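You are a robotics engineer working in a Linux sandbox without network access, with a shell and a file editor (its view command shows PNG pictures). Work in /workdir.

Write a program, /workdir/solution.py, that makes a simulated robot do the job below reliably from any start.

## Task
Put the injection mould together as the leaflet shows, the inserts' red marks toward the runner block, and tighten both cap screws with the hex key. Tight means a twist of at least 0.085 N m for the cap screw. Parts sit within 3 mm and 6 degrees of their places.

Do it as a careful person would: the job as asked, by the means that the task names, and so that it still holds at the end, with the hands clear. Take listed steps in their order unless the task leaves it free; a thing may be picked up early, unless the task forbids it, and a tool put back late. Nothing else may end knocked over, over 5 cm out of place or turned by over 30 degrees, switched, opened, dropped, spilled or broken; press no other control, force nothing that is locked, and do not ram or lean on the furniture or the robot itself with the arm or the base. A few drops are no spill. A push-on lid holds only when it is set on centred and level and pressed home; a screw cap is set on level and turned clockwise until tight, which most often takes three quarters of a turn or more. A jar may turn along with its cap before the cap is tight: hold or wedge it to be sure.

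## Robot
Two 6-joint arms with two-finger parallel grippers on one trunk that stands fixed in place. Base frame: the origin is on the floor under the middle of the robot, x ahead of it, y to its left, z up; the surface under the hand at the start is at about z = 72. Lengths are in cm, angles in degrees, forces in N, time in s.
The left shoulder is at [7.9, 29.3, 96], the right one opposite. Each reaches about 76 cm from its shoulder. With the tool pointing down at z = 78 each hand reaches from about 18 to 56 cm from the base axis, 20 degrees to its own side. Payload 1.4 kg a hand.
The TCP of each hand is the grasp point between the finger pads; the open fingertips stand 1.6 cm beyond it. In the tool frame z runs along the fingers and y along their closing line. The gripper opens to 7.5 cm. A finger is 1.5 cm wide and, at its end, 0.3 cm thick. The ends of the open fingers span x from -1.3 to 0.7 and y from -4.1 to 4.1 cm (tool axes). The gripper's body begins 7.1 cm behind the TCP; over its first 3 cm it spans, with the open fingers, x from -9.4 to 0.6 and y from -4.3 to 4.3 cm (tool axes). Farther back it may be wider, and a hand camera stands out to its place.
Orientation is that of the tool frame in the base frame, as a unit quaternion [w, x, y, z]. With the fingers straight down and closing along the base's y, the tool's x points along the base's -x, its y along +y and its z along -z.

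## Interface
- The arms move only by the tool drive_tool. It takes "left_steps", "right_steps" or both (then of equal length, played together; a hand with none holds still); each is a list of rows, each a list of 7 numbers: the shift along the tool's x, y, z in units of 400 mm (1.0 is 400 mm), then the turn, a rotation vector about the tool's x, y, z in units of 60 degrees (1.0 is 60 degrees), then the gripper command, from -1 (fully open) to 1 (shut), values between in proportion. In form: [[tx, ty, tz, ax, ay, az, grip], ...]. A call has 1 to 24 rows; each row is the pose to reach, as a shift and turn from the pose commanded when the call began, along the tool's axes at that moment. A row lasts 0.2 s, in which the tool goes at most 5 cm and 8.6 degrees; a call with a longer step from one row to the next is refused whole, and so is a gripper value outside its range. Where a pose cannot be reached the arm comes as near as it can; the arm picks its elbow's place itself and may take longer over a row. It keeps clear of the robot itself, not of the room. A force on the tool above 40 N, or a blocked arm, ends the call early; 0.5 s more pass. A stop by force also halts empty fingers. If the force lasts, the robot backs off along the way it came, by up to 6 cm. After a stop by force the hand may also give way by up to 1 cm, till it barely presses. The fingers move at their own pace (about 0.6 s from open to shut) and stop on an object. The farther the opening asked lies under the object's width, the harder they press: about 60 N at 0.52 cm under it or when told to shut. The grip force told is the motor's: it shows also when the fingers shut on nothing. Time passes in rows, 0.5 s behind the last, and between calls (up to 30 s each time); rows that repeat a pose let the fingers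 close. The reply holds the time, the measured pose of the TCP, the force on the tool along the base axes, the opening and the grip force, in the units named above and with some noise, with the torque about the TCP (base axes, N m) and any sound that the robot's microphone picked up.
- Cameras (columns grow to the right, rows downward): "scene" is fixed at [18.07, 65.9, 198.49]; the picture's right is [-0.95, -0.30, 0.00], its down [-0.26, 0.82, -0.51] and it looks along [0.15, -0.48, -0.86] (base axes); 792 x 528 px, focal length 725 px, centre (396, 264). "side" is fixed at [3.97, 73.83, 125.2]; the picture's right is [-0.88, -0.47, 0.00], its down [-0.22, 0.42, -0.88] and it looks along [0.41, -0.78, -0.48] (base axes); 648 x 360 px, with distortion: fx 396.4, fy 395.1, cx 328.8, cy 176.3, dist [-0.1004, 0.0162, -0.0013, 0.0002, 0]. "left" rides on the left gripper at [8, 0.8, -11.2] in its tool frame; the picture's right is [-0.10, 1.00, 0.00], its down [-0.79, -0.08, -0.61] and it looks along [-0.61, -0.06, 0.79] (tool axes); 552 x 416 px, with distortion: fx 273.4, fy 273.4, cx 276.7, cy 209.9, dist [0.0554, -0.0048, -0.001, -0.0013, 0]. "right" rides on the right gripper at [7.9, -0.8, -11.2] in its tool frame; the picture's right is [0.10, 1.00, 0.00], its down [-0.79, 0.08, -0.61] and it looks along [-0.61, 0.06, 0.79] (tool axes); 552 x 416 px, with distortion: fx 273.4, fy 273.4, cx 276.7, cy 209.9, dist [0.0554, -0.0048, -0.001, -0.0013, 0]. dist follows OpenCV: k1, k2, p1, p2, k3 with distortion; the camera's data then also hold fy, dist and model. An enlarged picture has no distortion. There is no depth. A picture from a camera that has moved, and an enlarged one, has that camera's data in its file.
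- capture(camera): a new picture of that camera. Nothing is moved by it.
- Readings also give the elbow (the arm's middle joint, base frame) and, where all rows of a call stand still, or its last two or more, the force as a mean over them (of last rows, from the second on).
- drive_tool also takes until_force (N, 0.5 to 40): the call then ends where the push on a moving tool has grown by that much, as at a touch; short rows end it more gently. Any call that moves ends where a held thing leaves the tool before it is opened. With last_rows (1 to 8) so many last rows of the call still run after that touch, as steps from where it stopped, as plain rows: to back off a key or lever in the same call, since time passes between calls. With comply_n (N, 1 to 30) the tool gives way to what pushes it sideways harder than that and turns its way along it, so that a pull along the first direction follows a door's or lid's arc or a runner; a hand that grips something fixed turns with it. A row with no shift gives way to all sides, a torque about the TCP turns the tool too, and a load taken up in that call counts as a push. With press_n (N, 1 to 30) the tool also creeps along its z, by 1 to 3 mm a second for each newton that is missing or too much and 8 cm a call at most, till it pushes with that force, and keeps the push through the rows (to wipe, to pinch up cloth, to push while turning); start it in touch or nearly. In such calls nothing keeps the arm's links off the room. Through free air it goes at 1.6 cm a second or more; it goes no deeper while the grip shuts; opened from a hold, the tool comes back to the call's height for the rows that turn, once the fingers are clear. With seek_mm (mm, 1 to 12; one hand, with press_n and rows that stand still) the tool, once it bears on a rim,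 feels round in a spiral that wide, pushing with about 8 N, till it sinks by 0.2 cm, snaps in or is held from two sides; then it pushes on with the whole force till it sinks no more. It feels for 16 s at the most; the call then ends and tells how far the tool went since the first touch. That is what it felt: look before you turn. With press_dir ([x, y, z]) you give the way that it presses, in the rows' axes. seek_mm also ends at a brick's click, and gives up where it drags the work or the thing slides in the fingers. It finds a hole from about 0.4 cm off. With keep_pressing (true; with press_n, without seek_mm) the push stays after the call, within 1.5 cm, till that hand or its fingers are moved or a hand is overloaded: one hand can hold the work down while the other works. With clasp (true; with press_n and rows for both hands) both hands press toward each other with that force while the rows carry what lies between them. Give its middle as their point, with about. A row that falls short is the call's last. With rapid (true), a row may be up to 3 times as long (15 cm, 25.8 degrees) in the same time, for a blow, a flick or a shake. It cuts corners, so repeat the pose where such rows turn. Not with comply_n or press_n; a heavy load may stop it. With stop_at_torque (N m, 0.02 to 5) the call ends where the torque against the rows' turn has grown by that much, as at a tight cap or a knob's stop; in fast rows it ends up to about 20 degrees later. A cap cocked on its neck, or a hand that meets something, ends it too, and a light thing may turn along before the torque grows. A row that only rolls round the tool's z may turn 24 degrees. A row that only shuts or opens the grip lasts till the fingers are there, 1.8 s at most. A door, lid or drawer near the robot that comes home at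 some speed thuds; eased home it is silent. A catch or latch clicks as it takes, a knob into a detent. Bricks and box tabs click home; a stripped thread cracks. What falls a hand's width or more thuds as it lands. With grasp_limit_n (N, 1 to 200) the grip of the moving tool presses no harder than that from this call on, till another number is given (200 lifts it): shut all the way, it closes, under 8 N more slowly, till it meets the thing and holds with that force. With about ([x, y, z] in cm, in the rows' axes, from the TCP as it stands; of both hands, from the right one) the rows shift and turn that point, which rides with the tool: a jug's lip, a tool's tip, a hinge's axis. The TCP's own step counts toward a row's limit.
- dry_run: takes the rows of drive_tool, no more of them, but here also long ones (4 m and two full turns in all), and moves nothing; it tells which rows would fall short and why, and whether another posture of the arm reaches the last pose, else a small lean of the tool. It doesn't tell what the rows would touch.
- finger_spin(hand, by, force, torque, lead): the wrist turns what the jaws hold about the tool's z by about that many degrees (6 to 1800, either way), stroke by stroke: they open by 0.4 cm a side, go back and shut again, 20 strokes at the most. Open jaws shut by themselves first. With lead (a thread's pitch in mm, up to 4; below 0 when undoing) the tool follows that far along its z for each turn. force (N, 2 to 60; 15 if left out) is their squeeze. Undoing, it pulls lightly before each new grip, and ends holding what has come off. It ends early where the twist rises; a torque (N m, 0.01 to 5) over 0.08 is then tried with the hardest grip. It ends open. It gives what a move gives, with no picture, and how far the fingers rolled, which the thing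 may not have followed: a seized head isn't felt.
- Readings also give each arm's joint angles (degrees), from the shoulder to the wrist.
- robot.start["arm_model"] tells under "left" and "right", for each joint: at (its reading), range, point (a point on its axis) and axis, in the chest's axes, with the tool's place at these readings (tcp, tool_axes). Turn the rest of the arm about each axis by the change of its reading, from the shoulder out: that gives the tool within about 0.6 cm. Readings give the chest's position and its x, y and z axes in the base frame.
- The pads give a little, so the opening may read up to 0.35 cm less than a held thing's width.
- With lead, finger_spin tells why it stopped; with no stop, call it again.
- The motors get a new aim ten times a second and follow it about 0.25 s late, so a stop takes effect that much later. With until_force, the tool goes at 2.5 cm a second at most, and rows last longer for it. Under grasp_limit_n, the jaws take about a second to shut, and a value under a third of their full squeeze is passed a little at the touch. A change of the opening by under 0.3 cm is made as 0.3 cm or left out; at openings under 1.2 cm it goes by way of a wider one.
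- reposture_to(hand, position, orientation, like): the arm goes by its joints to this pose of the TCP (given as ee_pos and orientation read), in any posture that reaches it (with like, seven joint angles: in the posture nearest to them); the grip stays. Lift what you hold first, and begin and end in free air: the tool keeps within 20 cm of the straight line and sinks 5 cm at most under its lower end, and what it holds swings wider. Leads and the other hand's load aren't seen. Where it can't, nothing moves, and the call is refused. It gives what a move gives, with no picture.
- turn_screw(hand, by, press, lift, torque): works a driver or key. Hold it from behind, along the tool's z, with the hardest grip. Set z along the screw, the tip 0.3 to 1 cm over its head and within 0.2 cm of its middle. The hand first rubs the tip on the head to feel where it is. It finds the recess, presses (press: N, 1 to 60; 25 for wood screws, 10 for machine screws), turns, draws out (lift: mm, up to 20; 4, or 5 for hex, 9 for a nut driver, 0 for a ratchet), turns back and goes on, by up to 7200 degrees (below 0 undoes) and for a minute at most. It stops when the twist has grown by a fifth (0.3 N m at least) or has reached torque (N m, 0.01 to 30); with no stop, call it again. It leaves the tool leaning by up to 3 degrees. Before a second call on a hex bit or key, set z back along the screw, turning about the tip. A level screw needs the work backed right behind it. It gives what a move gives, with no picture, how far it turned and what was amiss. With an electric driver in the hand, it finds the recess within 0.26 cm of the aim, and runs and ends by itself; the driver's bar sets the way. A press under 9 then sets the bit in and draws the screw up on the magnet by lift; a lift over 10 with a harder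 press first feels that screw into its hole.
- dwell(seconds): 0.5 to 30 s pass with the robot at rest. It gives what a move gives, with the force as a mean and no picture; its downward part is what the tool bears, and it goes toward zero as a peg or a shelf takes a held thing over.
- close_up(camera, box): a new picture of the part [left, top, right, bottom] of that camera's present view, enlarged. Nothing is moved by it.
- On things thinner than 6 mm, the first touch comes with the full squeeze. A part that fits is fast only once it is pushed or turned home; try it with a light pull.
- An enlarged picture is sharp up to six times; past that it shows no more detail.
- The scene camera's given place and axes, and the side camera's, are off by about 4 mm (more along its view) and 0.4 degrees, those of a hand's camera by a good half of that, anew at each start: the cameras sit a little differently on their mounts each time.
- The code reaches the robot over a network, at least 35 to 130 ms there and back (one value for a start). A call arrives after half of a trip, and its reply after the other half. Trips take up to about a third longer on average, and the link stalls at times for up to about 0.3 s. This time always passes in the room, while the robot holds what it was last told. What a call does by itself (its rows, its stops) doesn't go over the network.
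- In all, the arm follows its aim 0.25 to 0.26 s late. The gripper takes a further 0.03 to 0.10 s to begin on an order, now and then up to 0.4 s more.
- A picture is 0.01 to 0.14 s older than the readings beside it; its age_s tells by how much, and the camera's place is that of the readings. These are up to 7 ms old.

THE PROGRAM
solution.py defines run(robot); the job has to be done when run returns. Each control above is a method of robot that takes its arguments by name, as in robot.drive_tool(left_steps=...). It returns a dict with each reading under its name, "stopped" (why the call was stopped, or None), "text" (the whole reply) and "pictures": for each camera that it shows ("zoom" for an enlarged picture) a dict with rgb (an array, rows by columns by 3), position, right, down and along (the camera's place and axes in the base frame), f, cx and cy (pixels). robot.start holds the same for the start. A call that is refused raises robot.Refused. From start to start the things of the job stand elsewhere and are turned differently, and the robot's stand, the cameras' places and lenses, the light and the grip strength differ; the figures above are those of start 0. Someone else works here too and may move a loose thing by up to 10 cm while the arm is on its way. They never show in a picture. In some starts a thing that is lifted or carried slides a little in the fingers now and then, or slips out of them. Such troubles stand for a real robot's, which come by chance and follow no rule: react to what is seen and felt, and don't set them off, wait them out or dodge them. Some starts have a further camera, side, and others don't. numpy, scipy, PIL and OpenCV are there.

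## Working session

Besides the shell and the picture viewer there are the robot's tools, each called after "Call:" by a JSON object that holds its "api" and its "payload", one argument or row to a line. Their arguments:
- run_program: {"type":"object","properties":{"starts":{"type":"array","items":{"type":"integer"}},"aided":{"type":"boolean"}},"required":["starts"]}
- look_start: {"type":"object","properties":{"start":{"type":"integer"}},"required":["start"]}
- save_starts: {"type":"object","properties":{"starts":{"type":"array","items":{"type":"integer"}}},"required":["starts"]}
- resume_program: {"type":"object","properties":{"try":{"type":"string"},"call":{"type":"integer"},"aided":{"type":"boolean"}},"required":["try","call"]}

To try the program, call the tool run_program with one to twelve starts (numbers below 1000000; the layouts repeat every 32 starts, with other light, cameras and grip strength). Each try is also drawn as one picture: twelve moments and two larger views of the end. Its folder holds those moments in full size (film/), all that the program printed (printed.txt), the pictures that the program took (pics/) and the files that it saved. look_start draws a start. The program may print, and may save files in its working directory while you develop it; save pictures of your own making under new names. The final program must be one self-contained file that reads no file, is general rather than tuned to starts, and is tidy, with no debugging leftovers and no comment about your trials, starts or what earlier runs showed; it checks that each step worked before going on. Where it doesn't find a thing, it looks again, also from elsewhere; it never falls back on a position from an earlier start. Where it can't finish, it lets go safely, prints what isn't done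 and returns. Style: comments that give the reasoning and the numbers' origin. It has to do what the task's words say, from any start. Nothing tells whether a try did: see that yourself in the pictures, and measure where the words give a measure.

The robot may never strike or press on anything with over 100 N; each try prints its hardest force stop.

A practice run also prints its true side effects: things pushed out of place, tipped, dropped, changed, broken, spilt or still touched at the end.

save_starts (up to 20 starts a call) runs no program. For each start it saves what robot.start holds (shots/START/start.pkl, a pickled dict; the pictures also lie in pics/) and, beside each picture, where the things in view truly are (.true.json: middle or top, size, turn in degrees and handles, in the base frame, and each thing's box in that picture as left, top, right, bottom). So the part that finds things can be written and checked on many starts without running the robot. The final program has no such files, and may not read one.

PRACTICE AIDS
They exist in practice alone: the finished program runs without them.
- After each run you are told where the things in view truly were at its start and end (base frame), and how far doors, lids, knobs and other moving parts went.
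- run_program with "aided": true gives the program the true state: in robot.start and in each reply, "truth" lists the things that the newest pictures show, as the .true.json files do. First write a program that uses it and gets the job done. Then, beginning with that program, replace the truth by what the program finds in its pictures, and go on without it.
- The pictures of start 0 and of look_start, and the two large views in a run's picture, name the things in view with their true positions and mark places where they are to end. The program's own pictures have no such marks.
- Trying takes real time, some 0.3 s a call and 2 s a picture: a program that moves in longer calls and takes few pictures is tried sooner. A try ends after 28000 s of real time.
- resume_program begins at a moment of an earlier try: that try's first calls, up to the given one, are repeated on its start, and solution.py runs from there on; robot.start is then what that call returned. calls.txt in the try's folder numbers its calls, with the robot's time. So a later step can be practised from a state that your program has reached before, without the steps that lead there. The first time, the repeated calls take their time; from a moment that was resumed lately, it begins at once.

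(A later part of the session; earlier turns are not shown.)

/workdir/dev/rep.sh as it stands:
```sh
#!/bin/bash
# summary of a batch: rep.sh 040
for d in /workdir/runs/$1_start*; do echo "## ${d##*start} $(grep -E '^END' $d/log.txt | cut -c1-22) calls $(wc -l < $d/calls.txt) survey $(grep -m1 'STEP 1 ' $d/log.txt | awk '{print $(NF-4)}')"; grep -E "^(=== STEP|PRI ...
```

Call:
{"api": "run_program", "payload": {
  "starts": [89,88,87,76,81,64,65,66,67,69,70,73],
  "aided": true
}}

```text
start 89: the program ran to its end; ended at 1972 s after 1528 calls; force stops 0; side effects: none; picture: runs/047_start89/film.png
truly, at the start (base frame, cm): guide pillar middle [49.0, 19.5, 76.0], turned -90.0 degrees; guide pillar middle [49.0, 15.0, 76.0], turned -90.0 degrees; guide pillar middle [49.0, 10.5, 76.0], turned -90.0 degrees; guide pillar middle [49.0, 6.0, 76.0], turned -90.0 degrees; brass sprue pin middle [41.5, 5.6, 74.9], turned -90.0 degrees; runner block middle [22.2, 18.1, 73.7], turned -75.0 degrees; cavity insert middle [30.8, -1.9, 74.0], turned -93.0 degrees; cavity insert middle [52.7, -7.3, 74.0], turned 137.0 degrees; core pin middle [38.4, 4.8, 74.1], turned 42.0 degrees; core pin middle [43.5, -3.4, 74.1], turned 119.0 degrees; core pin middle [52.1, 1.7, 74.1], turned 107.0 degrees; core pin middle [54.5, 15.6, 74.1], turned 165.0 degrees; mould plate middle [50.0, -31.4, 73.5], turned -92.0 degrees; sprue bush middle [32.0, -50.0, 75.4], turned -90.0 degrees; locating ring middle [52.4, -47.9, 73.3], turned 36.0 degrees; cap screw middle [25.8, -45.4, 73.2], turned 40.0 degrees
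truly, at the end (base frame, cm): guide pillar middle [38.0, -28.4, 76.2], turned -75.0 degrees; guide pillar middle [41.1, -10.4, 76.2], turned -164.0 degrees; guide pillar middle [37.9, -10.4, 76.2], turned 75.0 degrees; guide pillar middle [41.2, -28.4, 76.2], turned -134.0 degrees; brass sprue pin middle [39.5, -19.5, 75.0], turned -135.0 degrees; runner block middle [39.5, -19.5, 75.6], turned -90.0 degrees; cavity insert middle [39.5, -23.1, 75.6], turned -90.0 degrees; cavity insert middle [39.5, -15.9, 75.6], turned 90.0 degrees; core pin middle [40.3, -15.2, 76.7], turned 46.0 degrees; core pin middle [40.4, -23.7, 76.7], turned 45.0 degrees; core pin middle [38.7, -23.7, 76.7], turned 75.0 degrees; core pin middle [38.6, -15.1, 76.7], turned 165.0 degrees; mould plate middle [39.5, -19.4, 77.5], turned -89.0 degrees; sprue bush middle [39.5, -19.4, 78.2], turned 5.0 degrees; locating ring middle [39.4, -19.4, 78.7], turned 41.0 degrees; cap screw middle [39.5, -12.5, 76.9], turned -171.0 degrees
 ['The mould is together, and both cap screws are tight.'] 1 2

start 88: the program ran to its end; ended at 507 s after 343 calls; force stops 0; side effects: none; picture: runs/047_start88/film.png
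truly, at the start (base frame, cm): guide pillar middle [49.0, 29.5, 76.0], turned -90.0 degrees; guide pillar middle [49.0, 25.0, 76.0], turned -90.0 degrees; guide pillar middle [49.0, 20.5, 76.0], turned -90.0 degrees; guide pillar middle [49.0, 16.0, 76.0], turned -90.0 degrees; brass sprue pin middle [41.5, 15.6, 74.9], turned -90.0 degrees; runner block middle [53.0, 7.3, 74.0], turned 102.0 degrees; cavity insert middle [35.5, 29.9, 74.0], turned -50.0 degrees; cavity insert middle [22.6, -3.8, 73.8], turned 88.0 degrees; core pin middle [29.3, 35.6, 73.3], turned 156.0 degrees; core pin middle [55.3, 10.4, 74.1], turned 2.0 degrees; core pin middle [27.3, 11.3, 74.1], turned -87.0 degrees; core pin middle [22.3, 1.0, 73.3], turned -51.0 degrees; mould plate middle [54.0, -42.8, 73.5], turned -127.0 degrees; sprue bush middle [32.0, -40.0, 75.4], turned -90.0 degrees; locating ring middle [32.6, -52.4, 73.3], turned -153.0 degrees; cap screw middle [51.2, -27.0, 73.2], turned 179.0 degrees
truly, at the end (base frame, cm): guide pillar middle [49.0, 29.5, 76.0], turned -90.0 degrees; guide pillar middle [49.0, 25.0, 76.0], turned -90.0 degrees; guide pillar middle [49.0, 20.5, 76.0], turned -90.0 degrees; guide pillar middle [49.0, 16.0, 76.0], turned -90.0 degrees; brass sprue pin middle [39.5, -9.5, 75.0], turned -165.0 degrees; runner block middle [52.6, 5.1, 73.9], turned 102.0 degrees; cavity insert middle [35.5, 29.9, 74.0], turned -50.0 degrees; cavity insert middle [22.6, -3.8, 73.8], turned 88.0 degrees; core pin middle [29.3, 35.6, 73.3], turned 156.0 degrees; core pin middle [55.3, 10.4, 74.1], turned 2.0 degrees; core pin middle [27.3, 11.3, 74.1], turned -87.0 degrees; core pin middle [22.3, 1.0, 73.3], turned -51.0 degrees; mould plate middle [54.0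, -42.8, 73.5], turned -127.0 degrees; sprue bush middle [32.0, -40.0, 75.4], turned -90.0 degrees; locating ring middle [32.6, -52.4, 73.3], turned -153.0 degrees; cap screw middle [51.2, -27.0, 73.2], turned 179.0 degrees
 ['the runner block is out of reach', 'Not done: fitting a runner block; fitting a cavity insert; f'] 2 4

start 87: the program ran to its end; ended at 1980 s after 1516 calls; force stops 0; side effects: none; picture: runs/047_start87/film.png
truly, at the start (base frame, cm): guide pillar middle [49.0, 34.5, 76.0], turned -90.0 degrees; guide pillar middle [49.0, 30.0, 76.0], turned -90.0 degrees; guide pillar middle [49.0, 25.5, 76.0], turned -90.0 degrees; guide pillar middle [49.0, 21.0, 76.0], turned -90.0 degrees; brass sprue pin middle [41.5, 20.6, 74.9], turned -90.0 degrees; runner block middle [26.5, -1.8, 74.0], turned -100.0 degrees; cavity insert middle [55.4, 26.3, 74.0], turned -3.0 degrees; cavity insert middle [58.4, 43.6, 73.2], turned -132.0 degrees; core pin middle [44.9, 38.2, 74.1], turned -124.0 degrees; core pin middle [48.2, 6.8, 74.1], turned 128.0 degrees; core pin middle [37.6, 20.0, 74.1], turned 27.0 degrees; core pin middle [26.6, 25.6, 74.1], turned 15.0 degrees; mould plate middle [49.6, -43.4, 73.5], turned -2.0 degrees; sprue bush middle [32.0, -35.0, 75.4], turned -90.0 degrees; locating ring middle [25.4, -38.2, 73.3], turned 176.0 degrees; cap screw middle [39.6, -20.9, 73.2], turned 50.0 degrees
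truly, at the end (base frame, cm): guide pillar middle [37.9, 4.5, 76.2], turned -176.0 degrees; guide pillar middle [37.9, -13.5, 76.2], turned 151.0 degrees; guide pillar middle [41.1, 4.5, 76.2], turned -116.0 degrees; guide pillar middle [41.0, -13.5, 76.2], turned -165.0 degrees; brass sprue pin middle [39.4, -4.5, 75.0], turned -165.0 degrees; runner block middle [39.4, -4.5, 75.6], turned -90.0 degrees; cavity insert middle [39.5, -0.9, 75.6], turned 90.0 degrees; cavity insert middle [39.4, -8.1, 75.6], turned -90.0 degrees; core pin middle [40.3, -8.7, 76.7], turned -80.0 degrees; core pin middle [38.6, -0.2, 76.7], turned 79.0 degrees; core pin middle [40.3, -0.2, 76.7], turned -32.0 degrees; core pin middle [38.6, -8.7, 76.7], turned -84.0 degrees; mould plate middle [39.4, -4.4, 77.5], turned 90.0 degrees; sprue bush middle [39.4, -4.5, 78.2], turned 35.0 degrees; locating ring middle [39.3, -4.5, 78.7], turned -83.0 degrees; cap screw middle [39.5, -11.5, 76.9], turned 135.0 degrees
 ["the cap screw isn't in its place", 'The mould is together, and both cap screws are tight.'] 2 3

start 76: the program ran to its end; ended at 2033 s after 1596 calls; force stops 0; side effects: none; picture: runs/047_start76/film.png
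truly, at the start (base frame, cm): guide pillar middle [49.0, 19.5, 76.0], turned -90.0 degrees; guide pillar middle [49.0, 15.0, 76.0], turned -90.0 degrees; guide pillar middle [49.0, 10.5, 76.0], turned -90.0 degrees; guide pillar middle [49.0, 6.0, 76.0], turned -90.0 degrees; brass sprue pin middle [41.5, 5.6, 74.9], turned -90.0 degrees; runner block middle [25.9, 15.8, 74.0], turned 2.0 degrees; cavity insert middle [38.3, -2.9, 74.0], turned 16.0 degrees; cavity insert middle [26.2, -20.0, 74.0], turned -134.0 degrees; core pin middle [24.9, -2.8, 74.1], turned -140.0 degrees; core pin middle [46.8, -10.0, 74.1], turned 55.0 degrees; core pin middle [53.0, 10.0, 74.1], turned 63.0 degrees; core pin middle [33.0, 21.6, 74.1], turned 121.0 degrees; mould plate middle [48.2, -52.4, 73.5], turned -96.0 degrees; sprue bush middle [32.0, -50.0, 75.4], turned -90.0 degrees; locating ring middle [29.6, -33.5, 73.3], turned -57.0 degrees; cap screw middle [54.8, -33.2, 73.2], turned 62.0 degrees
truly, at the end (base frame, cm): guide pillar middle [37.9, -28.4, 76.2], turned -81.0 degrees; guide pillar middle [41.1, -10.4, 76.2], turned -165.0 degrees; guide pillar middle [37.9, -10.4, 76.2], turned 45.0 degrees; guide pillar middle [41.1, -28.4, 76.2], turned -135.0 degrees; brass sprue pin middle [39.5, -19.4, 75.0], turned 75.0 degrees; runner block middle [39.5, -19.5, 75.6], turned -90.0 degrees; cavity insert middle [39.6, -15.8, 75.6], turned 89.0 degrees; cavity insert middle [39.6, -23.0, 75.6], turned -90.0 degrees; core pin middle [40.4, -23.7, 76.7], turned 173.0 degrees; core pin middle [40.4, -15.1, 76.7], turned -19.0 degrees; core pin middle [38.7, -15.1, 76.7], turned 135.0 degrees; core pin middle [38.7, -23.7, 76.7], turned 75.0 degrees; mould plate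 middle [39.5, -19.4, 77.5], turned 91.0 degrees; sprue bush middle [39.5, -19.4, 78.2], turned 11.0 degrees; locating ring middle [39.4, -19.4, 78.7], turned 70.0 degrees; cap screw middle [39.5, -26.5, 76.9], turned -7.0 degrees
 ['The mould is together, and both cap screws are tight.'] 1 3

start 81: the program ran to its end; ended at 2136 s after 1644 calls; force stops 0; side effects: none; picture: runs/047_start81/film.png
truly, at the start (base frame, cm): guide pillar middle [54.0, 29.5, 76.0], turned -90.0 degrees; guide pillar middle [54.0, 25.0, 76.0], turned -90.0 degrees; guide pillar middle [54.0, 20.5, 76.0], turned -90.0 degrees; guide pillar middle [54.0, 16.0, 76.0], turned -90.0 degrees; brass sprue pin middle [46.5, 15.6, 74.9], turned -90.0 degrees; runner block middle [48.7, 41.1, 73.2], turned -118.0 degrees; cavity insert middle [59.9, 29.6, 74.0], turned -129.0 degrees; cavity insert middle [29.7, -9.3, 74.0], turned -165.0 degrees; core pin middle [34.0, 37.5, 73.3], turned 147.0 degrees; core pin middle [51.5, 16.8, 74.1], turned -158.0 degrees; core pin middle [62.8, 17.8, 72.4], turned -90.0 degrees; core pin middle [37.2, -2.2, 74.1], turned -8.0 degrees; mould plate middle [51.7, -33.9, 73.5], turned 87.0 degrees; sprue bush middle [37.0, -40.0, 75.4], turned -90.0 degrees; locating ring middle [33.9, -18.9, 73.3], turned -139.0 degrees; cap screw middle [31.9, -47.6, 73.2], turned -30.0 degrees
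truly, at the end (base frame, cm): guide pillar middle [42.9, -0.4, 76.2], turned 65.0 degrees; guide pillar middle [42.9, -18.4, 76.2], turned -165.0 degrees; guide pillar middle [46.1, -0.4, 76.2], turned 94.0 degrees; guide pillar middle [46.1, -18.4, 76.2], turned -144.0 degrees; brass sprue pin middle [44.5, -9.5, 75.0], turned -75.0 degrees; runner block middle [44.5, -9.5, 75.6], turned 90.0 degrees; cavity insert middle [44.5, -5.9, 75.6], turned 90.0 degrees; cavity insert middle [44.5, -13.1, 75.6], turned -90.0 degrees; core pin middle [45.3, -5.1, 76.7], turned -154.0 degrees; core pin middle [43.7, -13.7, 76.7], turned 165.0 degrees; core pin middle [43.7, -5.2, 76.7], turned -89.0 degrees; core pin middle [45.4, -13.8, 76.7], turned -18.0 degrees; mould plate middle [44.5, -9.4, 77.5], turned -90.0 degrees; sprue bush middle [44.4, -9.4, 78.2], turned 15.0 degrees; locating ring middle [44.4, -9.5, 78.7], turned -139.0 degrees; cap screw middle [44.5, -16.5, 76.9], turned 77.0 degrees
 ['The mould is together, and both cap screws are tight.'] 1 2

start 64: the program ran to its end; ended at 2273 s after 1659 calls; force stops 0; side effects: none; picture: runs/047_start64/film.png
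truly, at the start (base frame, cm): guide pillar middle [49.0, 24.5, 76.0], turned -90.0 degrees; guide pillar middle [49.0, 20.0, 76.0], turned -90.0 degrees; guide pillar middle [49.0, 15.5, 76.0], turned -90.0 degrees; guide pillar middle [49.0, 11.0, 76.0], turned -90.0 degrees; brass sprue pin middle [41.5, 10.6, 74.9], turned -90.0 degrees; runner block middle [53.2, 7.0, 74.0], turned -175.0 degrees; cavity insert middle [34.0, 34.3, 73.2], turned -102.0 degrees; cavity insert middle [54.4, 21.2, 74.0], turned -73.0 degrees; core pin middle [30.2, 8.7, 74.1], turned 115.0 degrees; core pin middle [54.7, 30.9, 73.3], turned -41.0 degrees; core pin middle [31.3, 25.0, 74.1], turned -170.0 degrees; mould plate middle [52.6, -28.0, 73.5], turned 85.0 degrees; sprue bush middle [32.0, -45.0, 75.4], turned -90.0 degrees; locating ring middle [28.1, -63.5, 72.5], turned 159.0 degrees; cap screw middle [54.1, -47.0, 73.2], turned 37.0 degrees; cap screw middle [23.0, -38.3, 72.8], turned 142.0 degrees
truly, at the end (base frame, cm): guide pillar middle [37.9, -5.5, 76.2], turned 151.0 degrees; guide pillar middle [37.9, -23.5, 76.2], turned -75.0 degrees; guide pillar middle [41.1, -5.5, 76.2], turned 34.0 degrees; guide pillar middle [41.1, -23.5, 76.2], turned -105.0 degrees; brass sprue pin middle [39.5, -14.4, 75.0], turned 75.0 degrees; runner block middle [39.5, -14.5, 75.6], turned 90.0 degrees; cavity insert middle [39.5, -18.1, 75.6], turned -90.0 degrees; cavity insert middle [39.5, -10.8, 75.6], turned 90.0 degrees; core pin middle [38.7, -18.8, 76.7], turned 54.0 degrees; core pin middle [38.6, -10.1, 76.7], turned -113.0 degrees; core pin middle [40.4, -10.1, 76.7], turned 39.0 degrees; core pin middle [40.3, -18.8, 76.7], turned 84.0 degrees; mould plate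 middle [39.4, -14.5, 77.5], turned 90.0 degrees; sprue bush middle [39.4, -14.5, 78.2], turned 19.0 degrees; locating ring middle [39.3, -14.5, 78.7], turned -113.0 degrees; cap screw middle [39.5, -21.5, 76.9], turned 125.0 degrees
 ['The mould is together, and both cap screws are tight.'] 1 3

start 65: the program ran to its end; ended at 2839 s after 1939 calls; force stops 0; side effects: none; picture: runs/047_start65/film.png
truly, at the start (base frame, cm): guide pillar middle [54.0, 14.5, 76.0], turned -90.0 degrees; guide pillar middle [54.0, 10.0, 76.0], turned -90.0 degrees; guide pillar middle [54.0, 5.5, 76.0], turned -90.0 degrees; guide pillar middle [54.0, 1.0, 76.0], turned -90.0 degrees; brass sprue pin middle [46.5, 0.6, 74.9], turned -90.0 degrees; runner block middle [33.7, -7.0, 74.0], turned -153.0 degrees; cavity insert middle [35.1, 9.6, 74.0], turned 145.0 degrees; cavity insert middle [27.6, -17.6, 73.8], turned -120.0 degrees; core pin middle [38.3, 19.7, 73.3], turned -116.0 degrees; core pin middle [63.3, 17.4, 73.3], turned 161.0 degrees; core pin middle [48.4, -4.3, 74.1], turned 13.0 degrees; core pin middle [37.3, -9.5, 74.1], turned 10.0 degrees; mould plate middle [58.7, -59.8, 73.5], turned -33.0 degrees; sprue bush middle [37.0, -55.0, 75.4], turned -90.0 degrees; locating ring middle [48.6, -74.8, 72.5], turned -170.0 degrees; cap screw middle [52.6, -40.1, 73.2], turned -52.0 degrees
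truly, at the end (base frame, cm): guide pillar middle [42.9, -15.5, 76.2], turned -114.0 degrees; guide pillar middle [42.9, -33.5, 76.2], turned 121.0 degrees; guide pillar middle [46.1, -15.5, 76.2], turned 135.0 degrees; guide pillar middle [46.1, -33.5, 76.2], turned -119.0 degrees; runner block middle [44.5, -24.5, 75.6], turned 90.0 degrees; cavity insert middle [44.5, -20.9, 75.6], turned 90.0 degrees; cavity insert middle [44.5, -28.1, 75.6], turned -90.0 degrees; mould plate middle [44.4, -24.4, 77.5], turned 90.0 degrees; sprue bush middle [44.4, -24.4, 78.2], turned 0.0 degrees; locating ring middle [57.1, -77.6, 72.5], turned -176.0 degrees; cap screw middle [44.5, -17.5, 76.9], turned 126.0 degrees; cap screw middle [44.5, -31.5, 76.9], turned 159.0 degrees; hex key middle [45.3, -53.5, 74.4], turned -90.0 degrees; mould bolster middle [44.5, -24.5, 74.2], turned -90.0 degrees; mould board middle [45.0, -24.5, 73.7], turned -90.0 degrees
 ["the fingers didn't close on the cap screw", "the locating ring isn't where it was", 'no locating ring is to be found', 'Not done: fitting a locating ring; tightening a cap screw; t'] 4 7

start 66: the program ran to its end; ended at 2325 s after 1731 calls; force stops 0; side effects: none; picture: runs/047_start66/film.png
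truly, at the start (base frame, cm): guide pillar middle [54.0, 24.5, 76.0], turned -90.0 degrees; guide pillar middle [54.0, 20.0, 76.0], turned -90.0 degrees; guide pillar middle [54.0, 15.5, 76.0], turned -90.0 degrees; guide pillar middle [54.0, 11.0, 76.0], turned -90.0 degrees; brass sprue pin middle [46.5, 10.6, 74.9], turned -90.0 degrees; runner block middle [53.4, 0.3, 74.0], turned -157.0 degrees; cavity insert middle [43.4, 29.9, 73.7], turned -147.0 degrees; cavity insert middle [40.6, 12.7, 74.0], turned -41.0 degrees; core pin middle [51.1, 16.6, 74.1], turned -55.0 degrees; core pin middle [35.8, 7.3, 74.1], turned 15.0 degrees; core pin middle [55.9, 32.2, 73.3], turned 4.0 degrees; core pin middle [57.2, 15.3, 74.1], turned 85.0 degrees; mould plate middle [54.2, -23.7, 73.5], turned -92.0 degrees; sprue bush middle [37.0, -45.0, 75.4], turned -90.0 degrees; locating ring middle [31.1, -43.0, 73.3], turned -13.0 degrees; cap screw middle [41.7, -29.9, 73.2], turned 137.0 degrees
truly, at the end (base frame, cm): guide pillar middle [42.9, -5.5, 76.2], turned -107.0 degrees; guide pillar middle [42.9, -23.5, 76.2], turned -75.0 degrees; guide pillar middle [46.1, -5.5, 76.2], turned -105.0 degrees; guide pillar middle [46.1, -23.5, 76.2], turned 180.0 degrees; brass sprue pin middle [44.5, -14.4, 75.0], turned -105.0 degrees; runner block middle [44.5, -14.5, 75.6], turned -90.0 degrees; cavity insert middle [44.5, -18.1, 75.6], turned -90.0 degrees; cavity insert middle [44.5, -10.8, 75.6], turned 90.0 degrees; core pin middle [43.7, -10.1, 76.7], turned -55.0 degrees; core pin middle [45.4, -18.8, 76.7], turned 60.0 degrees; core pin middle [45.3, -10.2, 76.7], turned -58.0 degrees; core pin middle [43.7, -18.8, 76.7], turned 71.0 degrees; mould plate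 middle [44.5, -14.5, 77.5], turned 90.0 degrees; sprue bush middle [44.4, -14.5, 78.2], turned 4.0 degrees; locating ring middle [44.4, -14.5, 78.7], turned 93.0 degrees; cap screw middle [44.5, -21.4, 76.9], turned -29.0 degrees
 ["the cap screw isn't in its place", "the fingers didn't close on the cap screw", "the hex key didn't stay as it was laid", 'The mould is together, and both cap screws are tight.'] 4 5

start 67: the program ran to its end; ended at 2328 s after 1802 calls; force stops 0; side effects: none; picture: runs/047_start67/film.png
truly, at the start (base frame, cm): guide pillar middle [49.0, 24.5, 76.0], turned -90.0 degrees; guide pillar middle [49.0, 20.0, 76.0], turned -90.0 degrees; guide pillar middle [49.0, 15.5, 76.0], turned -90.0 degrees; guide pillar middle [49.0, 11.0, 76.0], turned -90.0 degrees; brass sprue pin middle [41.5, 10.6, 74.9], turned -90.0 degrees; runner block middle [52.6, -5.9, 74.0], turned 141.0 degrees; cavity insert middle [30.1, 35.8, 73.2], turned -29.0 degrees; cavity insert middle [29.0, -7.7, 74.0], turned 62.0 degrees; core pin middle [58.2, 23.5, 72.4], turned 110.0 degrees; core pin middle [50.6, 0.5, 74.1], turned -119.0 degrees; core pin middle [34.3, 26.1, 74.1], turned -32.0 degrees; core pin middle [53.2, 16.6, 74.1], turned -101.0 degrees; mould plate middle [50.0, -41.5, 73.5], turned -88.0 degrees; sprue bush middle [32.0, -45.0, 75.4], turned -90.0 degrees; locating ring middle [27.3, -55.4, 73.3], turned 178.0 degrees; cap screw middle [25.8, -29.8, 73.2], turned 12.0 degrees
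truly, at the end (base frame, cm): guide pillar middle [41.2, -23.4, 76.2], turned -175.0 degrees; guide pillar middle [38.0, -5.4, 76.2], turned 158.0 degrees; guide pillar middle [38.0, -23.4, 76.2], turned -114.0 degrees; guide pillar middle [41.2, -5.4, 76.2], turned -75.0 degrees; brass sprue pin middle [39.6, -14.4, 75.0], turned -165.0 degrees; runner block middle [39.6, -14.5, 75.6], turned 90.0 degrees; cavity insert middle [39.6, -10.8, 75.6], turned 90.0 degrees; cavity insert middle [39.6, -18.1, 75.6], turned -90.0 degrees; core pin middle [38.7, -18.8, 76.7], turned 75.0 degrees; core pin middle [40.4, -18.8, 76.7], turned -25.0 degrees; core pin middle [40.4, -10.1, 76.7], turned 164.0 degrees; core pin middle [38.7, -10.1, 76.7], turned 12.0 degrees; mould plate middle [39.6, -14.4, 77.5], turned 90.0 degrees; sprue bush middle [39.5, -14.4, 78.2], turned 37.0 degrees; locating ring middle [39.5, -14.5, 78.7], turned -50.0 degrees; cap screw middle [39.6, -7.4, 76.9], turned -73.0 degrees
 ['The mould is together, and both cap screws are tight.'] 1 2

start 69: the program ran to its end; ended at 2031 s after 1630 calls; force stops 0; side effects: none; picture: runs/047_start69/film.png
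truly, at the start (base frame, cm): guide pillar middle [54.0, 14.5, 76.0], turned -90.0 degrees; guide pillar middle [54.0, 10.0, 76.0], turned -90.0 degrees; guide pillar middle [54.0, 5.5, 76.0], turned -90.0 degrees; guide pillar middle [54.0, 1.0, 76.0], turned -90.0 degrees; brass sprue pin middle [46.5, 0.6, 74.9], turned -90.0 degrees; runner block middle [61.2, 4.4, 74.0], turned -175.0 degrees; cavity insert middle [44.8, 25.7, 73.2], turned -156.0 degrees; cavity insert middle [38.7, -3.1, 74.0], turned 173.0 degrees; core pin middle [30.1, 18.1, 74.1], turned 93.0 degrees; core pin middle [60.9, -10.7, 74.1], turned 80.0 degrees; core pin middle [50.5, 12.9, 73.2], turned 98.0 degrees; core pin middle [60.8, -20.1, 74.1], turned -66.0 degrees; mould plate middle [56.4, -48.3, 73.5], turned -88.0 degrees; sprue bush middle [37.0, -55.0, 75.4], turned -90.0 degrees; locating ring middle [31.1, -44.1, 73.3], turned 102.0 degrees; cap screw middle [35.5, -39.4, 73.2], turned 171.0 degrees
truly, at the end (base frame, cm): guide pillar middle [43.0, -15.5, 76.2], turned -112.0 degrees; guide pillar middle [43.0, -33.5, 76.2], turned -170.0 degrees; guide pillar middle [46.1, -15.5, 76.2], turned -135.0 degrees; guide pillar middle [46.2, -33.5, 76.2], turned -135.0 degrees; brass sprue pin middle [44.5, -24.5, 75.0], turned 75.0 degrees; runner block middle [44.5, -24.5, 75.6], turned 90.0 degrees; cavity insert middle [44.5, -20.9, 75.6], turned 90.0 degrees; cavity insert middle [44.6, -28.1, 75.6], turned -90.0 degrees; core pin middle [45.4, -28.8, 76.7], turned -80.0 degrees; core pin middle [43.7, -28.8, 76.7], turned 70.0 degrees; core pin middle [43.7, -20.2, 76.7], turned 119.0 degrees; core pin middle [45.4, -20.2, 76.7], turned -18.0 degrees; mould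 plate middle [44.6, -24.5, 77.5], turned -90.0 degrees; sprue bush middle [44.6, -24.5, 78.2], turned -14.0 degrees; locating ring middle [44.6, -24.5, 78.7], turned -136.0 degrees; cap screw middle [44.6, -17.5, 76.9], turned 136.0 degrees
 ["the cap screw isn't where it was", "the cap screw isn't where it was", 'The mould is together, and both cap screws are tight.'] 3 4

start 70: the program ran to its end; ended at 2114 s after 1646 calls; force stops 0; side effects: none; picture: runs/047_start70/film.png
truly, at the start (base frame, cm): guide pillar middle [49.0, 29.5, 76.0], turned -90.0 degrees; guide pillar middle [49.0, 25.0, 76.0], turned -90.0 degrees; guide pillar middle [49.0, 20.5, 76.0], turned -90.0 degrees; guide pillar middle [49.0, 16.0, 76.0], turned -90.0 degrees; brass sprue pin middle [41.5, 15.6, 74.9], turned -90.0 degrees; runner block middle [58.1, 19.2, 73.2], turned -10.0 degrees; cavity insert middle [24.0, 2.5, 74.0], turned -67.0 degrees; cavity insert middle [25.3, 12.0, 74.0], turned -174.0 degrees; core pin middle [51.7, 29.5, 74.1], turned -151.0 degrees; core pin middle [47.1, 33.0, 74.1], turned 69.0 degrees; core pin middle [55.9, 28.3, 74.1], turned 46.0 degrees; core pin middle [51.6, 2.0, 74.1], turned -14.0 degrees; mould plate middle [54.6, -41.3, 73.5], turned 10.0 degrees; sprue bush middle [32.0, -40.0, 75.4], turned -90.0 degrees; locating ring middle [50.1, -30.8, 73.3], turned -36.0 degrees; cap screw middle [26.2, -54.6, 72.4], turned -149.0 degrees
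truly, at the end (base frame, cm): guide pillar middle [41.1, -0.4, 76.2], turned -81.0 degrees; guide pillar middle [37.9, -0.4, 76.2], turned -171.0 degrees; guide pillar middle [41.1, -18.4, 76.2], turned -89.0 degrees; guide pillar middle [37.9, -18.4, 76.2], turned -119.0 degrees; brass sprue pin middle [39.5, -9.4, 75.0], turned -165.0 degrees; runner block middle [39.5, -9.5, 75.6], turned -90.0 degrees; cavity insert middle [39.5, -5.8, 75.6], turned 90.0 degrees; cavity insert middle [39.5, -13.0, 75.6], turned -90.0 degrees; core pin middle [38.6, -5.1, 76.7], turned 73.0 degrees; core pin middle [40.3, -13.7, 76.7], turned 42.0 degrees; core pin middle [38.7, -13.7, 76.7], turned -29.0 degrees; mould plate middle [39.5, -9.4, 77.5], turned 90.0 degrees; sprue bush middle [39.4, -9.4, 78.2], turned 38.0 degrees; locating ring middle [39.4, -9.4, 78.7], turned 39.0 degrees; cap screw middle [39.5, -16.5, 76.9], turned 47.0 degrees; cap screw middle [39.5, -2.5, 76.9], turned -174.0 degrees
 ['The mould is together, and both cap screws are tight.'] 1 2

start 73: the program ran to its end; ended at 2211 s after 1735 calls; force stops 0; side effects: none; picture: runs/047_start73/film.png
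truly, at the start (base frame, cm): guide pillar middle [59.0, 24.5, 76.0], turned -90.0 degrees; guide pillar middle [59.0, 20.0, 76.0], turned -90.0 degrees; guide pillar middle [59.0, 15.5, 76.0], turned -90.0 degrees; guide pillar middle [59.0, 11.0, 76.0], turned -90.0 degrees; brass sprue pin middle [51.5, 10.6, 74.9], turned -90.0 degrees; runner block middle [42.9, 16.3, 74.0], turned 131.0 degrees; cavity insert middle [33.7, 18.2, 74.0], turned 43.0 degrees; cavity insert middle [59.8, -5.1, 74.0], turned 75.0 degrees; core pin middle [46.1, 5.9, 74.1], turned 28.0 degrees; core pin middle [31.7, -3.5, 73.3], turned 55.0 degrees; core pin middle [61.8, 0.1, 74.1], turned -87.0 degrees; core pin middle [42.2, 34.4, 73.3], turned -154.0 degrees; mould plate middle [53.5, -56.3, 73.5], turned -23.0 degrees; sprue bush middle [42.0, -45.0, 75.4], turned -90.0 degrees; locating ring middle [51.1, -37.2, 73.3], turned -45.0 degrees; cap screw middle [35.4, -32.4, 73.2], turned 57.0 degrees
truly, at the end (base frame, cm): guide pillar middle [47.9, -5.5, 76.2], turned -135.0 degrees; guide pillar middle [47.9, -23.4, 76.2], turned -53.0 degrees; guide pillar middle [51.2, -5.4, 76.2], turned -114.0 degrees; guide pillar middle [51.1, -23.4, 76.2], turned 153.0 degrees; brass sprue pin middle [49.6, -14.5, 75.0], turned 15.0 degrees; runner block middle [49.5, -14.5, 75.6], turned -90.0 degrees; cavity insert middle [49.5, -18.1, 75.6], turned -90.0 degrees; cavity insert middle [49.5, -10.9, 75.6], turned 90.0 degrees; core pin middle [50.3, -10.2, 76.7], turned 156.0 degrees; core pin middle [50.4, -18.8, 76.7], turned 101.0 degrees; core pin middle [48.6, -10.2, 76.7], turned -139.0 degrees; core pin middle [48.6, -18.8, 76.7], turned 110.0 degrees; mould plate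 middle [49.5, -14.4, 77.5], turned 90.0 degrees; sprue bush middle [49.5, -14.4, 78.2], turned -58.0 degrees; locating ring middle [49.4, -14.4, 78.7], turned 2.0 degrees; cap screw middle [49.5, -21.5, 76.9], turned 86.0 degrees
 ["the cavity insert isn't where it was", "the cap screw isn't where it was", "the cap screw isn't where it was", "the hex key doesn't go in", 'The mould is together, and both cap screws are tight.'] 5 7
```

```bash
cd /workdir; bash dev/rep.sh 047 8; echo; grep -nE "^(=== STEP|PRINT|PLAN|>|<|  track|PART|    certainty)" runs/047_start88/log.txt | awk -F: '$1>0' | tail -40 | cut -c1-170
```

```text
## 64 END t 2272.4 cpu 89.21 calls 1659 survey 247.8
     [4] STOP drive_tool stopped in row 12 (right hand): the held thing left the tool; the commande
     [4] the cavity insert has slipped out of the fingers
     [21] The mould is together, and both cap screws are tight.
## 65 END t 2839.4 cpu 120.7 calls 1939 survey 163.1
     [13] STOP drive_tool stopped in row 6 (right hand): the held thing left the tool; the commanded
     [13] the mould plate has slipped out of the fingers
     [13] STOP drive_tool stopped in row 6 (right hand): the held thing left the tool; the commanded
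     [13] the mould plate has slipped out of the fingers
     [14] the fingers didn't close on the cap screw
     [18] the locating ring isn't where it was
     [18] no locating ring is to be found
     [18] Not done: fitting a locating ring; tightening a cap screw; tightening a cap screw; laying 
## 66 END t 2325.3 cpu 100.6 calls 1731 survey 209.3
     [15] the cap screw isn't in its place
     [15] the fingers didn't close on the cap screw
     [19] the hex key didn't stay as it was laid
     [21] The mould is together, and both cap screws are tight.
## 67 END t 2328.2 cpu 107.3 calls 1802 survey 302.2
     [21] The mould is together, and both cap screws are tight.
## 69 END t 2030.7 cpu 98.84 calls 1630 survey 231.1
  2x   [15] the cap screw isn't where it was
     [21] The mould is together, and both cap screws are tight.
## 70 END t 2114.1 cpu 87.73 calls 1646 survey 173.6
     [14] TEXT 784 right hand out of reach, approached as far as the arm can: row 14 (row 14: the ar
     [21] The mould is together, and both cap screws are tight.
## 73 END t 2210.6 cpu 94.05 calls 1735 survey 205.6
     [3] the cavity insert isn't where it was
  2x   [14] the cap screw isn't where it was
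     [20] the hex key doesn't go in
     [21] The mould is together, and both cap screws are tight.
## 76 END t 2032.8 cpu 79.31 calls 1596 survey 234.6
     [14] STOP drive_tool stopped in row 13 (right hand): the held thing left the tool; the commande
     [14] the cap screw has slipped out of the fingers
     [21] The mould is together, and both cap screws are tight.
## 81 END t 2136.2 cpu 94.90 calls 1644 survey 293.3
     [21] The mould is together, and both cap screws are tight.
## 87 END t 1979.6 cpu 79.27 calls 1516 survey 361.7
     [15] the cap screw isn't in its place
     [21] The mould is together, and both cap screws are tight.
## 88 END t 507.2 cpu 49.182 calls 343 survey 376.2
     [2] STOP drive_tool stopped in row 4 (left hand): the held thing left the tool; the commanded 
     [2] the runner block has slipped out of the fingers
     [2] the runner block is out of reach
     [2] Not done: fitting a runner block; fitting a cavity insert; fitting a cavity insert; fittin
## 89 END t 1971.5 cpu 79.96 calls 1528 survey 293.9
     [21] The mould is together, and both cap screws are tight.

960:  track #689 runner block True 0.77/441 [ 0.05 -0.02 -0.01  0.1  -0.25  0.23]
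961:    certainty runner block 0.77 match 0.77 [13.07 14.41  1.05]
962:  track #690 runner block True 0.64/406 [ 0.11 -0.1   0.03 -0.15  0.65 -3.17]
963:  track #691 runner block True 0.59/504 [-0.03 -0.02  0.03 -0.2   1.24 -0.03]
964:    certainty runner block 0.59 match 0.59 [13.04 14.52  1.17]
965:  track #692 runner block True 0.84/454 [  0.09  -0.26   0.11 -10.96  -1.35  17.49]
966:  track #693 runner block True 0.89/452 [ 0.    0.01  0.02 -0.16  1.33 -0.1 ]
967:    certainty runner block 0.89 match 0.89 [13.04 14.52  1.07]
968:  track #694 runner block True 0.67/304 [-0.31 -0.36 -0.09 -8.64  2.52  3.14]
969:  track #695 runner block True 0.64/386 [-0.02 -0.03 -0.01  0.04  1.51  0.14]
970:    certainty runner block 0.38 match 0.64 [12.97 14.61  1.19]
971:  track #696 runner block True 0.65/441 [  0.03  -0.44  -0.11 -14.89   0.92  -7.9 ]
972:  track #697 runner block True 0.77/441 [ 0.04 -0.04 -0.03 -0.81 -0.28  0.23]
973:    certainty runner block 0.77 match 0.77 [13.07 14.42  1.06]
974:  track #698 runner block False 0.38/484 [0. 0. 0. 0. 0. 0.]
975:  track #699 runner block False 0.44/359 [0. 0. 0. 0. 0. 0.]
976:> second_look runner block
980:  track #701 runner block True 0.88/452 [ 0.04  0.01  0.04  0.07  0.28 -0.01]
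981:    certainty runner block 0.88 match 0.88 [13.03 14.53  1.08]
982:  track #702 runner block True 0.84/372 [ 0.08  0.07 -0.06  0.28 -0.5   0.26]
983:    certainty runner block 0.84 match 0.84 [13.06 14.63  1.07]
984:  track #703 runner block True 0.72/440 [-0.    0.01  0.01  0.11 -0.33  0.13]
985:    certainty runner block 0.60 match 0.72 [13.04 14.49  1.13]
986:  track #704 runner block True 0.56/432 [ 0.02 -0.04  0.03 -0.04  0.45 -0.07]
987:    certainty runner block 0.56 match 0.56 [13.09 14.51  1.09]
988:  track #705 runner block True 0.59/501 [ 0.01 -0.01  0.02 -0.07  0.03  0.07]
989:    certainty runner block 0.59 match 0.59 [13.06 14.5   1.14]
990:  track #706 runner block True 0.60/424 [-0.05 -0.05  0.08  0.   -1.48 -0.13]
991:    certainty runner block 0.60 match 0.60 [13.08 14.6   1.07]
992:  track #707 runner block True 0.61/386 [-0.01  0.01 -0.01  0.19  0.   -0.15]
993:    certainty runner block 0.40 match 0.61 [13.05 14.5   1.02]
994:  track #708 runner block True 0.61/333 [ 0.04 -0.02 -0.01 -0.35 -0.66 -0.25]
995:    certainty runner block 0.61 match 0.61 [13.06 14.54  1.03]
996:  track #709 runner block False 0.19/454 [0. 0. 0. 0. 0. 0.]
997:  track #710 runner block False 0.27/384 [0. 0. 0. 0. 0. 0.]
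998:  track #711 runner block False 0.42/424 [0. 0. 0. 0. 0. 0.]
999:  track #712 runner block False 0.32/431 [0. 0. 0. 0. 0. 0.]
1000:PLAN runner block [13.01 14.56  1.1 ] None
1001:PRINT the runner block is out of reach
1003:PRINT Not done: fitting a runner block; fitting a cavity insert; fitting a cavity insert; fitting a core pin; fitting a core pin; fitting a core pin; fitting a core 
```

```bash
cd /workdir; cat src/47_plan.py src/45_room.py
```

```text
# ---------------------------------------------------------------- which hand, which grasp, and where to change it

HOVER = 3.5        # the hand comes down and goes up over this height, straight
CARRY_COST = 6     # of one more picking up and setting down, against the costs below


# Where the hand can't come square to a part, it may come askew: the closing jaws turn the part, or the soft wrist gives.
SKEW_COST = 15
SKEWS = ([pose(rot(7 * way), 0.2 * Z) for way in circle(1.0, n=4)] + [turn(angle * Z) for angle in (-15, 15)])


class Move:
    """One carry: the part's pose at either end is turned so that the grasp fits it as it is.
    The hand takes the part as if that lay at `seems`."""

    def __init__(self, arm, grasp, begin, end, opening, last, seems=None):
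        self.arm, self.grasp, self.begin, self.end, self.opening, self.last = arm, grasp, begin, end, opening, last
        self.approach = grasp.G if seems is None else inv(begin) @ seems @ grasp.G


def pose_costs(arm, T):
    """Favours an upright hand with level jaws, and joints well inside their ranges."""
    lean = np.arccos(np.clip(-T[..., 2, 2], -1, 1)) / RAD
    sideways = np.arcsin(np.clip(T[..., 2, 1], -1, 1)) / RAD
    q = arm.joints(T)
    spare = np.minimum(leeway(q), leeway(arm.joints(shift(0, 0, HOVER) @ T)))
    cost = (lean / 35) ** 2 + (sideways / 14) ** 2 + 3 * np.clip(1 - spare / 14, 0, 1) ** 2 + 0.3 * (q[..., 5] / 90) ** 2
    cost += (np.maximum(60 - q[..., 2], 0) / 6) ** 2     # a nearly straight elbow swings far for a small step
    lowest = (T[..., 2, :] @ np.array([(-9.4, 0, -5.1, 1), (9.5, 0, -10, 1)]).T).min(-1) - 5 * np.abs(T[..., 2, 1])
    return np.where((spare > 2) & (lean < 62) & (np.abs(sideways) < 24) & (lowest > TABLE), cost, NEVER)


def hand_room(around, T, width):
    """The widest useful opening for taking or leaving a part at this tool pose, and the cost of
    being cramped or of having something in the camera's way."""
    heights = [around.arm.joints(shift(0, 0, rise) @ T) for rise in (0, HOVER / 2, HOVER)]
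    best, shut = (NEVER, None), around.room(heights[0], width, load=False)
    sight = np.linspace([around.arm.tool(q) @ around.arm.mount[:, 3] for q in heights], T @ np.r_[PADS, 1], 24)
    blind = 8 * (around.things.clearance(sight[:-2, :, :3].reshape(-1, 3)).min() < 0.25)
    for spare, cost in ((1.8, blind), (1.2, blind + 1), (0.7, blind + 4)):
        opening = min(width + spare, 7.5)
        ground, room = np.min([around.room(q, opening, load=False) for q in heights] + [shut], 0)
        if ground > -0.35 and room > 0.02:      # a fingertip that meets the table only makes the grip shallower
            best = min(best, (cost + 4 * max(0.0, 1 - room / 0.5) + 60 * max(0.0, -0.15 - ground), opening), key=lambda b: b[0])
            if room > 0.5 and ground > -0.15:
                break
    return best


def stopovers(bench, part, count=4):
    """Poses on the mat for laying a part down: clear of all else, and handy for the arms."""
    things = bench.things(part)
    grid = np.array([(x, y, 0.3) for x in np.arange(-13, 14) for y in np.arange(-39, 40)])
    edge = np.minimum(np.minimum(grid[:, 0] - MAT_X[0], MAT_X[1] - grid[:, 0]), MAT_Y[1] - np.abs(grid[:, 1]))
    room = np.minimum(things.clearance(grid), edge + 1) - min(part.kind.radius, 4)
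    ahead = at(inv(bench.arms[0].base), grid)
    far = np.max([np.hypot(ahead[:, 0] - 6, ahead[:, 1] - 30 * side) for side in (1, -1)], 0)
    score = np.minimum(room, 4.5) - 0.25 * np.maximum(far - 46, 0) - 0.5 * np.maximum(29 - ahead[:, 0], 0)
    score[room < 1] = -NEVER
    spots = []
    while len(spots) < count and score.max() > -NEVER:
        spots.append(grid[score.argmax()] * (1, 1, 0))
        score[np.linalg.norm(grid - spots[-1], axis=1) < 7] = -NEVER
    poses = [shift(spot) @ S @ rest for spot, rest in itertools.product(spots, part.kind.rests)
             for S in about_axis(1 if part.kind.round and abs(rest[2, 2]) > 0.9 else 12)]
    return [T for T in poses if things.clearance(at(T, part.kind.skin)).min() > 1]


def plan_moves(bench, part, goal, shunned=()):
    """The cheapest carries, four at most, that take the part to the goal; None if there are none.
    Reach is tested for all poses at once, room only for those that a plan would use."""
    kind = part.kind
    begins = [part.T] + [shift(part.middle()) @ skew @ shift(-part.middle()) @ part.T for skew in SKEWS]
    stops, end = begins + [goal] + stopovers(bench, part), len(begins)
    ways = list(itertools.product(bench.arms, kind.grasps))
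    poses = np.array(stops)[:, None] @ kind.turns                    # stop, turn
    cost = np.stack([pose_costs(arm, poses @ grasp.G) + grasp.cost / 2 for arm, grasp in ways], 1)
    if kind is not KEY:
        cost[end] += np.array([grasp.mould for _, grasp in ways])[:, None]
    cost[end, :, poses[end, :, 2, 2] * goal[2, 2] < 0] = NEVER
    cost[:end] += 3 * np.array([list(shunned).count(way) for way in ways])[:, None]
    cost[1:end] += SKEW_COST
    around = {arm: Surroundings(bench, arm, ignore=part, alone=True) for arm in bench.arms}
    openings = {}
    for _ in range(1500):
        best = cost.min(2)                                           # stop, way
        reached, came = np.where(np.arange(len(stops)) < end, 0, np.inf), {}
        for _ in range(4):
            leaving = reached[:, None] + best
            arriving = leaving.min(0) + best + CARRY_COST
            for stop in np.flatnonzero(arriving.min(1) < reached - 1e-6):
                way = arriving[stop].argmin()
                came[stop] = (leaving[:, way].argmin(), way)
            reached = np.minimum(reached, arriving.min(1))
        if reached[end] >= NEVER:
            return None
        chain, stop = [], end
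        while stop >= end:
            before, way = came[stop]
            chain.insert(0, [(s, way, cost[s, way].argmin()) for s in (before, stop)])
            stop = before
        untested = [key for ends in chain for key in ends if key not in openings]
        if not untested:
            return [Move(*ways[a[1]], poses[a[0] * (a[0] >= end), a[2]], poses[b[0], b[2]], (openings[a], openings[b]),
                         b[0] == end, poses[a[0], a[2]]) for a, b in chain]
        for key in untested:
            arm, grasp = ways[key[1]]
            cramped, openings[key] = hand_room(around[arm], poses[key[0], key[2]] @ grasp.G, grasp.width)
            cost[key] += cramped
    return None
# ---------------------------------------------------------------- keeping clear

# What stands round the station, in its frame and a little enlarged: the trolley's tray
# that overhangs the table, the leaflet on its stand, and the wall.
FURNITURE = [box((7, 90), (50.5, 110), (33, 42)), box((10, 90), (58, 110), (-5, 42)),
             Solid([(x, y, z) for y in (-27, 25) for x, z in ((22.5, -1), (35.5, 27), (50, 27), (50, -1))]),
             box(span(90), (-90, -59.2), (-5, 90))]
# The beam that carries the arms, the mast on it and the shoulders, in the base frame.
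TRUNK = ([box((-7, 16.6), span(43), (80, 86)), box((-7, 6), span(6), (86, 170))]
         + [box((0, 12.5), span(5.5, 30 * side), (86, 101)) for side in (1, -1)])
# Balls that cover the arm: the link, the place on it, and the radius.
ARM_BALLS = ([(1, (0, 0, z), 4.5) for z in (19, 26.4)] + [(2, (x, 0, 6), 3.8) for x in (4, 9, 14, 19)]
             + [(3, (0, 0, 0), 4.2), (3, (6, 0, -WRIST_DROP), 3.8), (4, (0, 0, 0), 3.5), (5, (0, 0, -4), 3.3)])


@functools.lru_cache(None)
def hand_points(opening, side):
    """Points on the hand, each with the room that it needs: more far from the fingertips,
    since an error in the hand's lean shows there."""
    rim = np.array([(0.6, -6.1, 2.9), (0.6, -3.5, 1.75), (0.6, -1.13, 0.77), (0.6, 1.6, 0.3), (-0.5, 1.6, 0.3), (-1.4, 0.7, 0.45),
                    (-3.05, -1.7, 0.9), (-5.1, -3.5, 1.2), (-7, -4.5, 1.2), (-9.4, -5.1, 1.0)])
    rim = np.r_[rim, (rim[1:] + rim[:-1]) / 2]
    points = [(x, way * (opening / 2 + t), z) for x, z, thickness in rim for t in (0, thickness) for way in (-1, 1)]
    points += itertools.product((-9.4, -6, -2.5, 0.6), (-5, -2.5, 0, 2.5, 5), (-7,))
    points += itertools.product((-9.4, 0.6), (-5, 5), (-10,))
    points = np.array(points)
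    room = 0.04 * np.linalg.norm(points - (0, 0, 1.6), axis=1)
    camera = [(8.3, 0.8 * side, -11.5, 1.9), (5, 0.5 * side, -11.5, 0.9)]
    return np.r_[np.c_[points, room], camera]


def arm_balls(arm, q):
    frames = links(arm.side, q + arm.offsets)
    return np.array([[*at(arm.base, at(frames[link], place)), radius] for link, place, radius in ARM_BALLS])


class Surroundings:
    """All that one arm, with what it holds, has to keep clear of. Alone, it counts on the other arm's making way."""

    def __init__(self, bench, arm, ignore=None, alone=False):
        self.arm = arm
        other = bench.other(arm)
        parts = [p for p in bench.parts if p.T is not None and p is not ignore and p is not arm.held]
        self.ground = Crowd([(s, np.eye(4)) for s in bench.mat.shape.solids])
        self.things = Crowd([(s, b.T) for b in [bench.racks, bench.bolster] + parts for s in b.shape.solids]
                            + [(s, np.eye(4)) for s in FURNITURE] + [(s, arm.base) for s in TRUNK])
        self.small = np.concatenate([p.points() for p in parts] + [at(bench.racks.T, bench.racks.shape.edges[::12, :3])])
        q = other.parked if alone else other.q
        hand = at(other.tool(q), [(-4.4, 0, -7), (0, 0, -1), (8, 0, -11)])
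        self.balls = np.r_[arm_balls(other, q), np.c_[hand, (7, 5, 3)]]

    def room(self, q, opening, load=True):
        """How far (cm) the arm at these readings is from the ground, and from all else."""
        arm, opening = self.arm, round(opening, 1)
        T, hand = arm.tool(q), hand_points(opening, arm.side)
        balls = np.r_[np.c_[at(T, hand[:, :3]), hand[:, 3]], arm_balls(arm, q) + (0, 0, 0, 0.5)]
        if load and arm.held is not None:
            balls = np.r_[balls, np.pad(at(T @ arm.grasp, arm.held.kind.points), ((0, 0), (0, 1)))]
        centres, radii = balls[:, :3], balls[:, 3]
        near = at(inv(T), self.small[np.linalg.norm(self.small - T[:3, 3], axis=1) < 14])
        room = [(self.things.clearance(centres) - radii).min(),
                (np.linalg.norm(centres[::3, None] - self.balls[:, :3], axis=2) - radii[::3, None] - self.balls[:, 3]).min() - 3]
        room += [s.clearance(near).min() for s in hand_shape(opening).solids if len(near)]
        return (self.ground.clearance(centres) - radii).min(), min(room)

    def passable(self, a, b, margin=1.6):
        """Whether the straight way between two sets of joint angles is free. The margin covers the
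        lag and play of a moving arm; where an end is tighter, the way may not be tighter still."""
        n = int(np.abs((b - a) * (1, 1, 0.8, 0.5, 0.4, 0.25)).sum() / 2) + 2
        way, begin = np.linspace(a, b, n + 1), min(*self.room(a, self.arm.opening), 0)
        for k in sorted(range(1, n), key=lambda k: -(k & -k)):      # coarse to fine
            if min(self.room(way[k], self.arm.opening)) < min(margin, begin + 0.3 * k, 0.3 * (n - k)):
                return False
        return True

    def route(self, goal):
        """Joint angles to pass through on the way to the goal, or None."""
        arm = self.arm
        if self.passable(arm.q, goal):
            return [goal]
        ways = [[arm.joints(shift(0, 0, rise) @ arm.tool(q)) for q in (arm.q, goal)] for rise in (3, 6, 10, 15)]
        chance = np.random.default_rng(0)
        for size in np.linspace(0.3, 2, 150):
            # Drawing the upper arm back both lifts the hand and brings it in.
            change = size * chance.normal((0, -12, 3, 0, 0, 0), (6, 10, 10, 12, 6, 12))
            ways.append([arm.q + change, goal + change] if chance.random() < 0.6 else [(arm.q + goal) / 2 + 1.5 * change])
        for way in ways:
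            way = [q for q in way if leeway(q) > 0 and min(self.room(q, arm.opening)) > 1.6]
            if way and all(self.passable(a, b) for a, b in zip([arm.q] + way, way + [goal])):
                return way + [goal]
        return None
```

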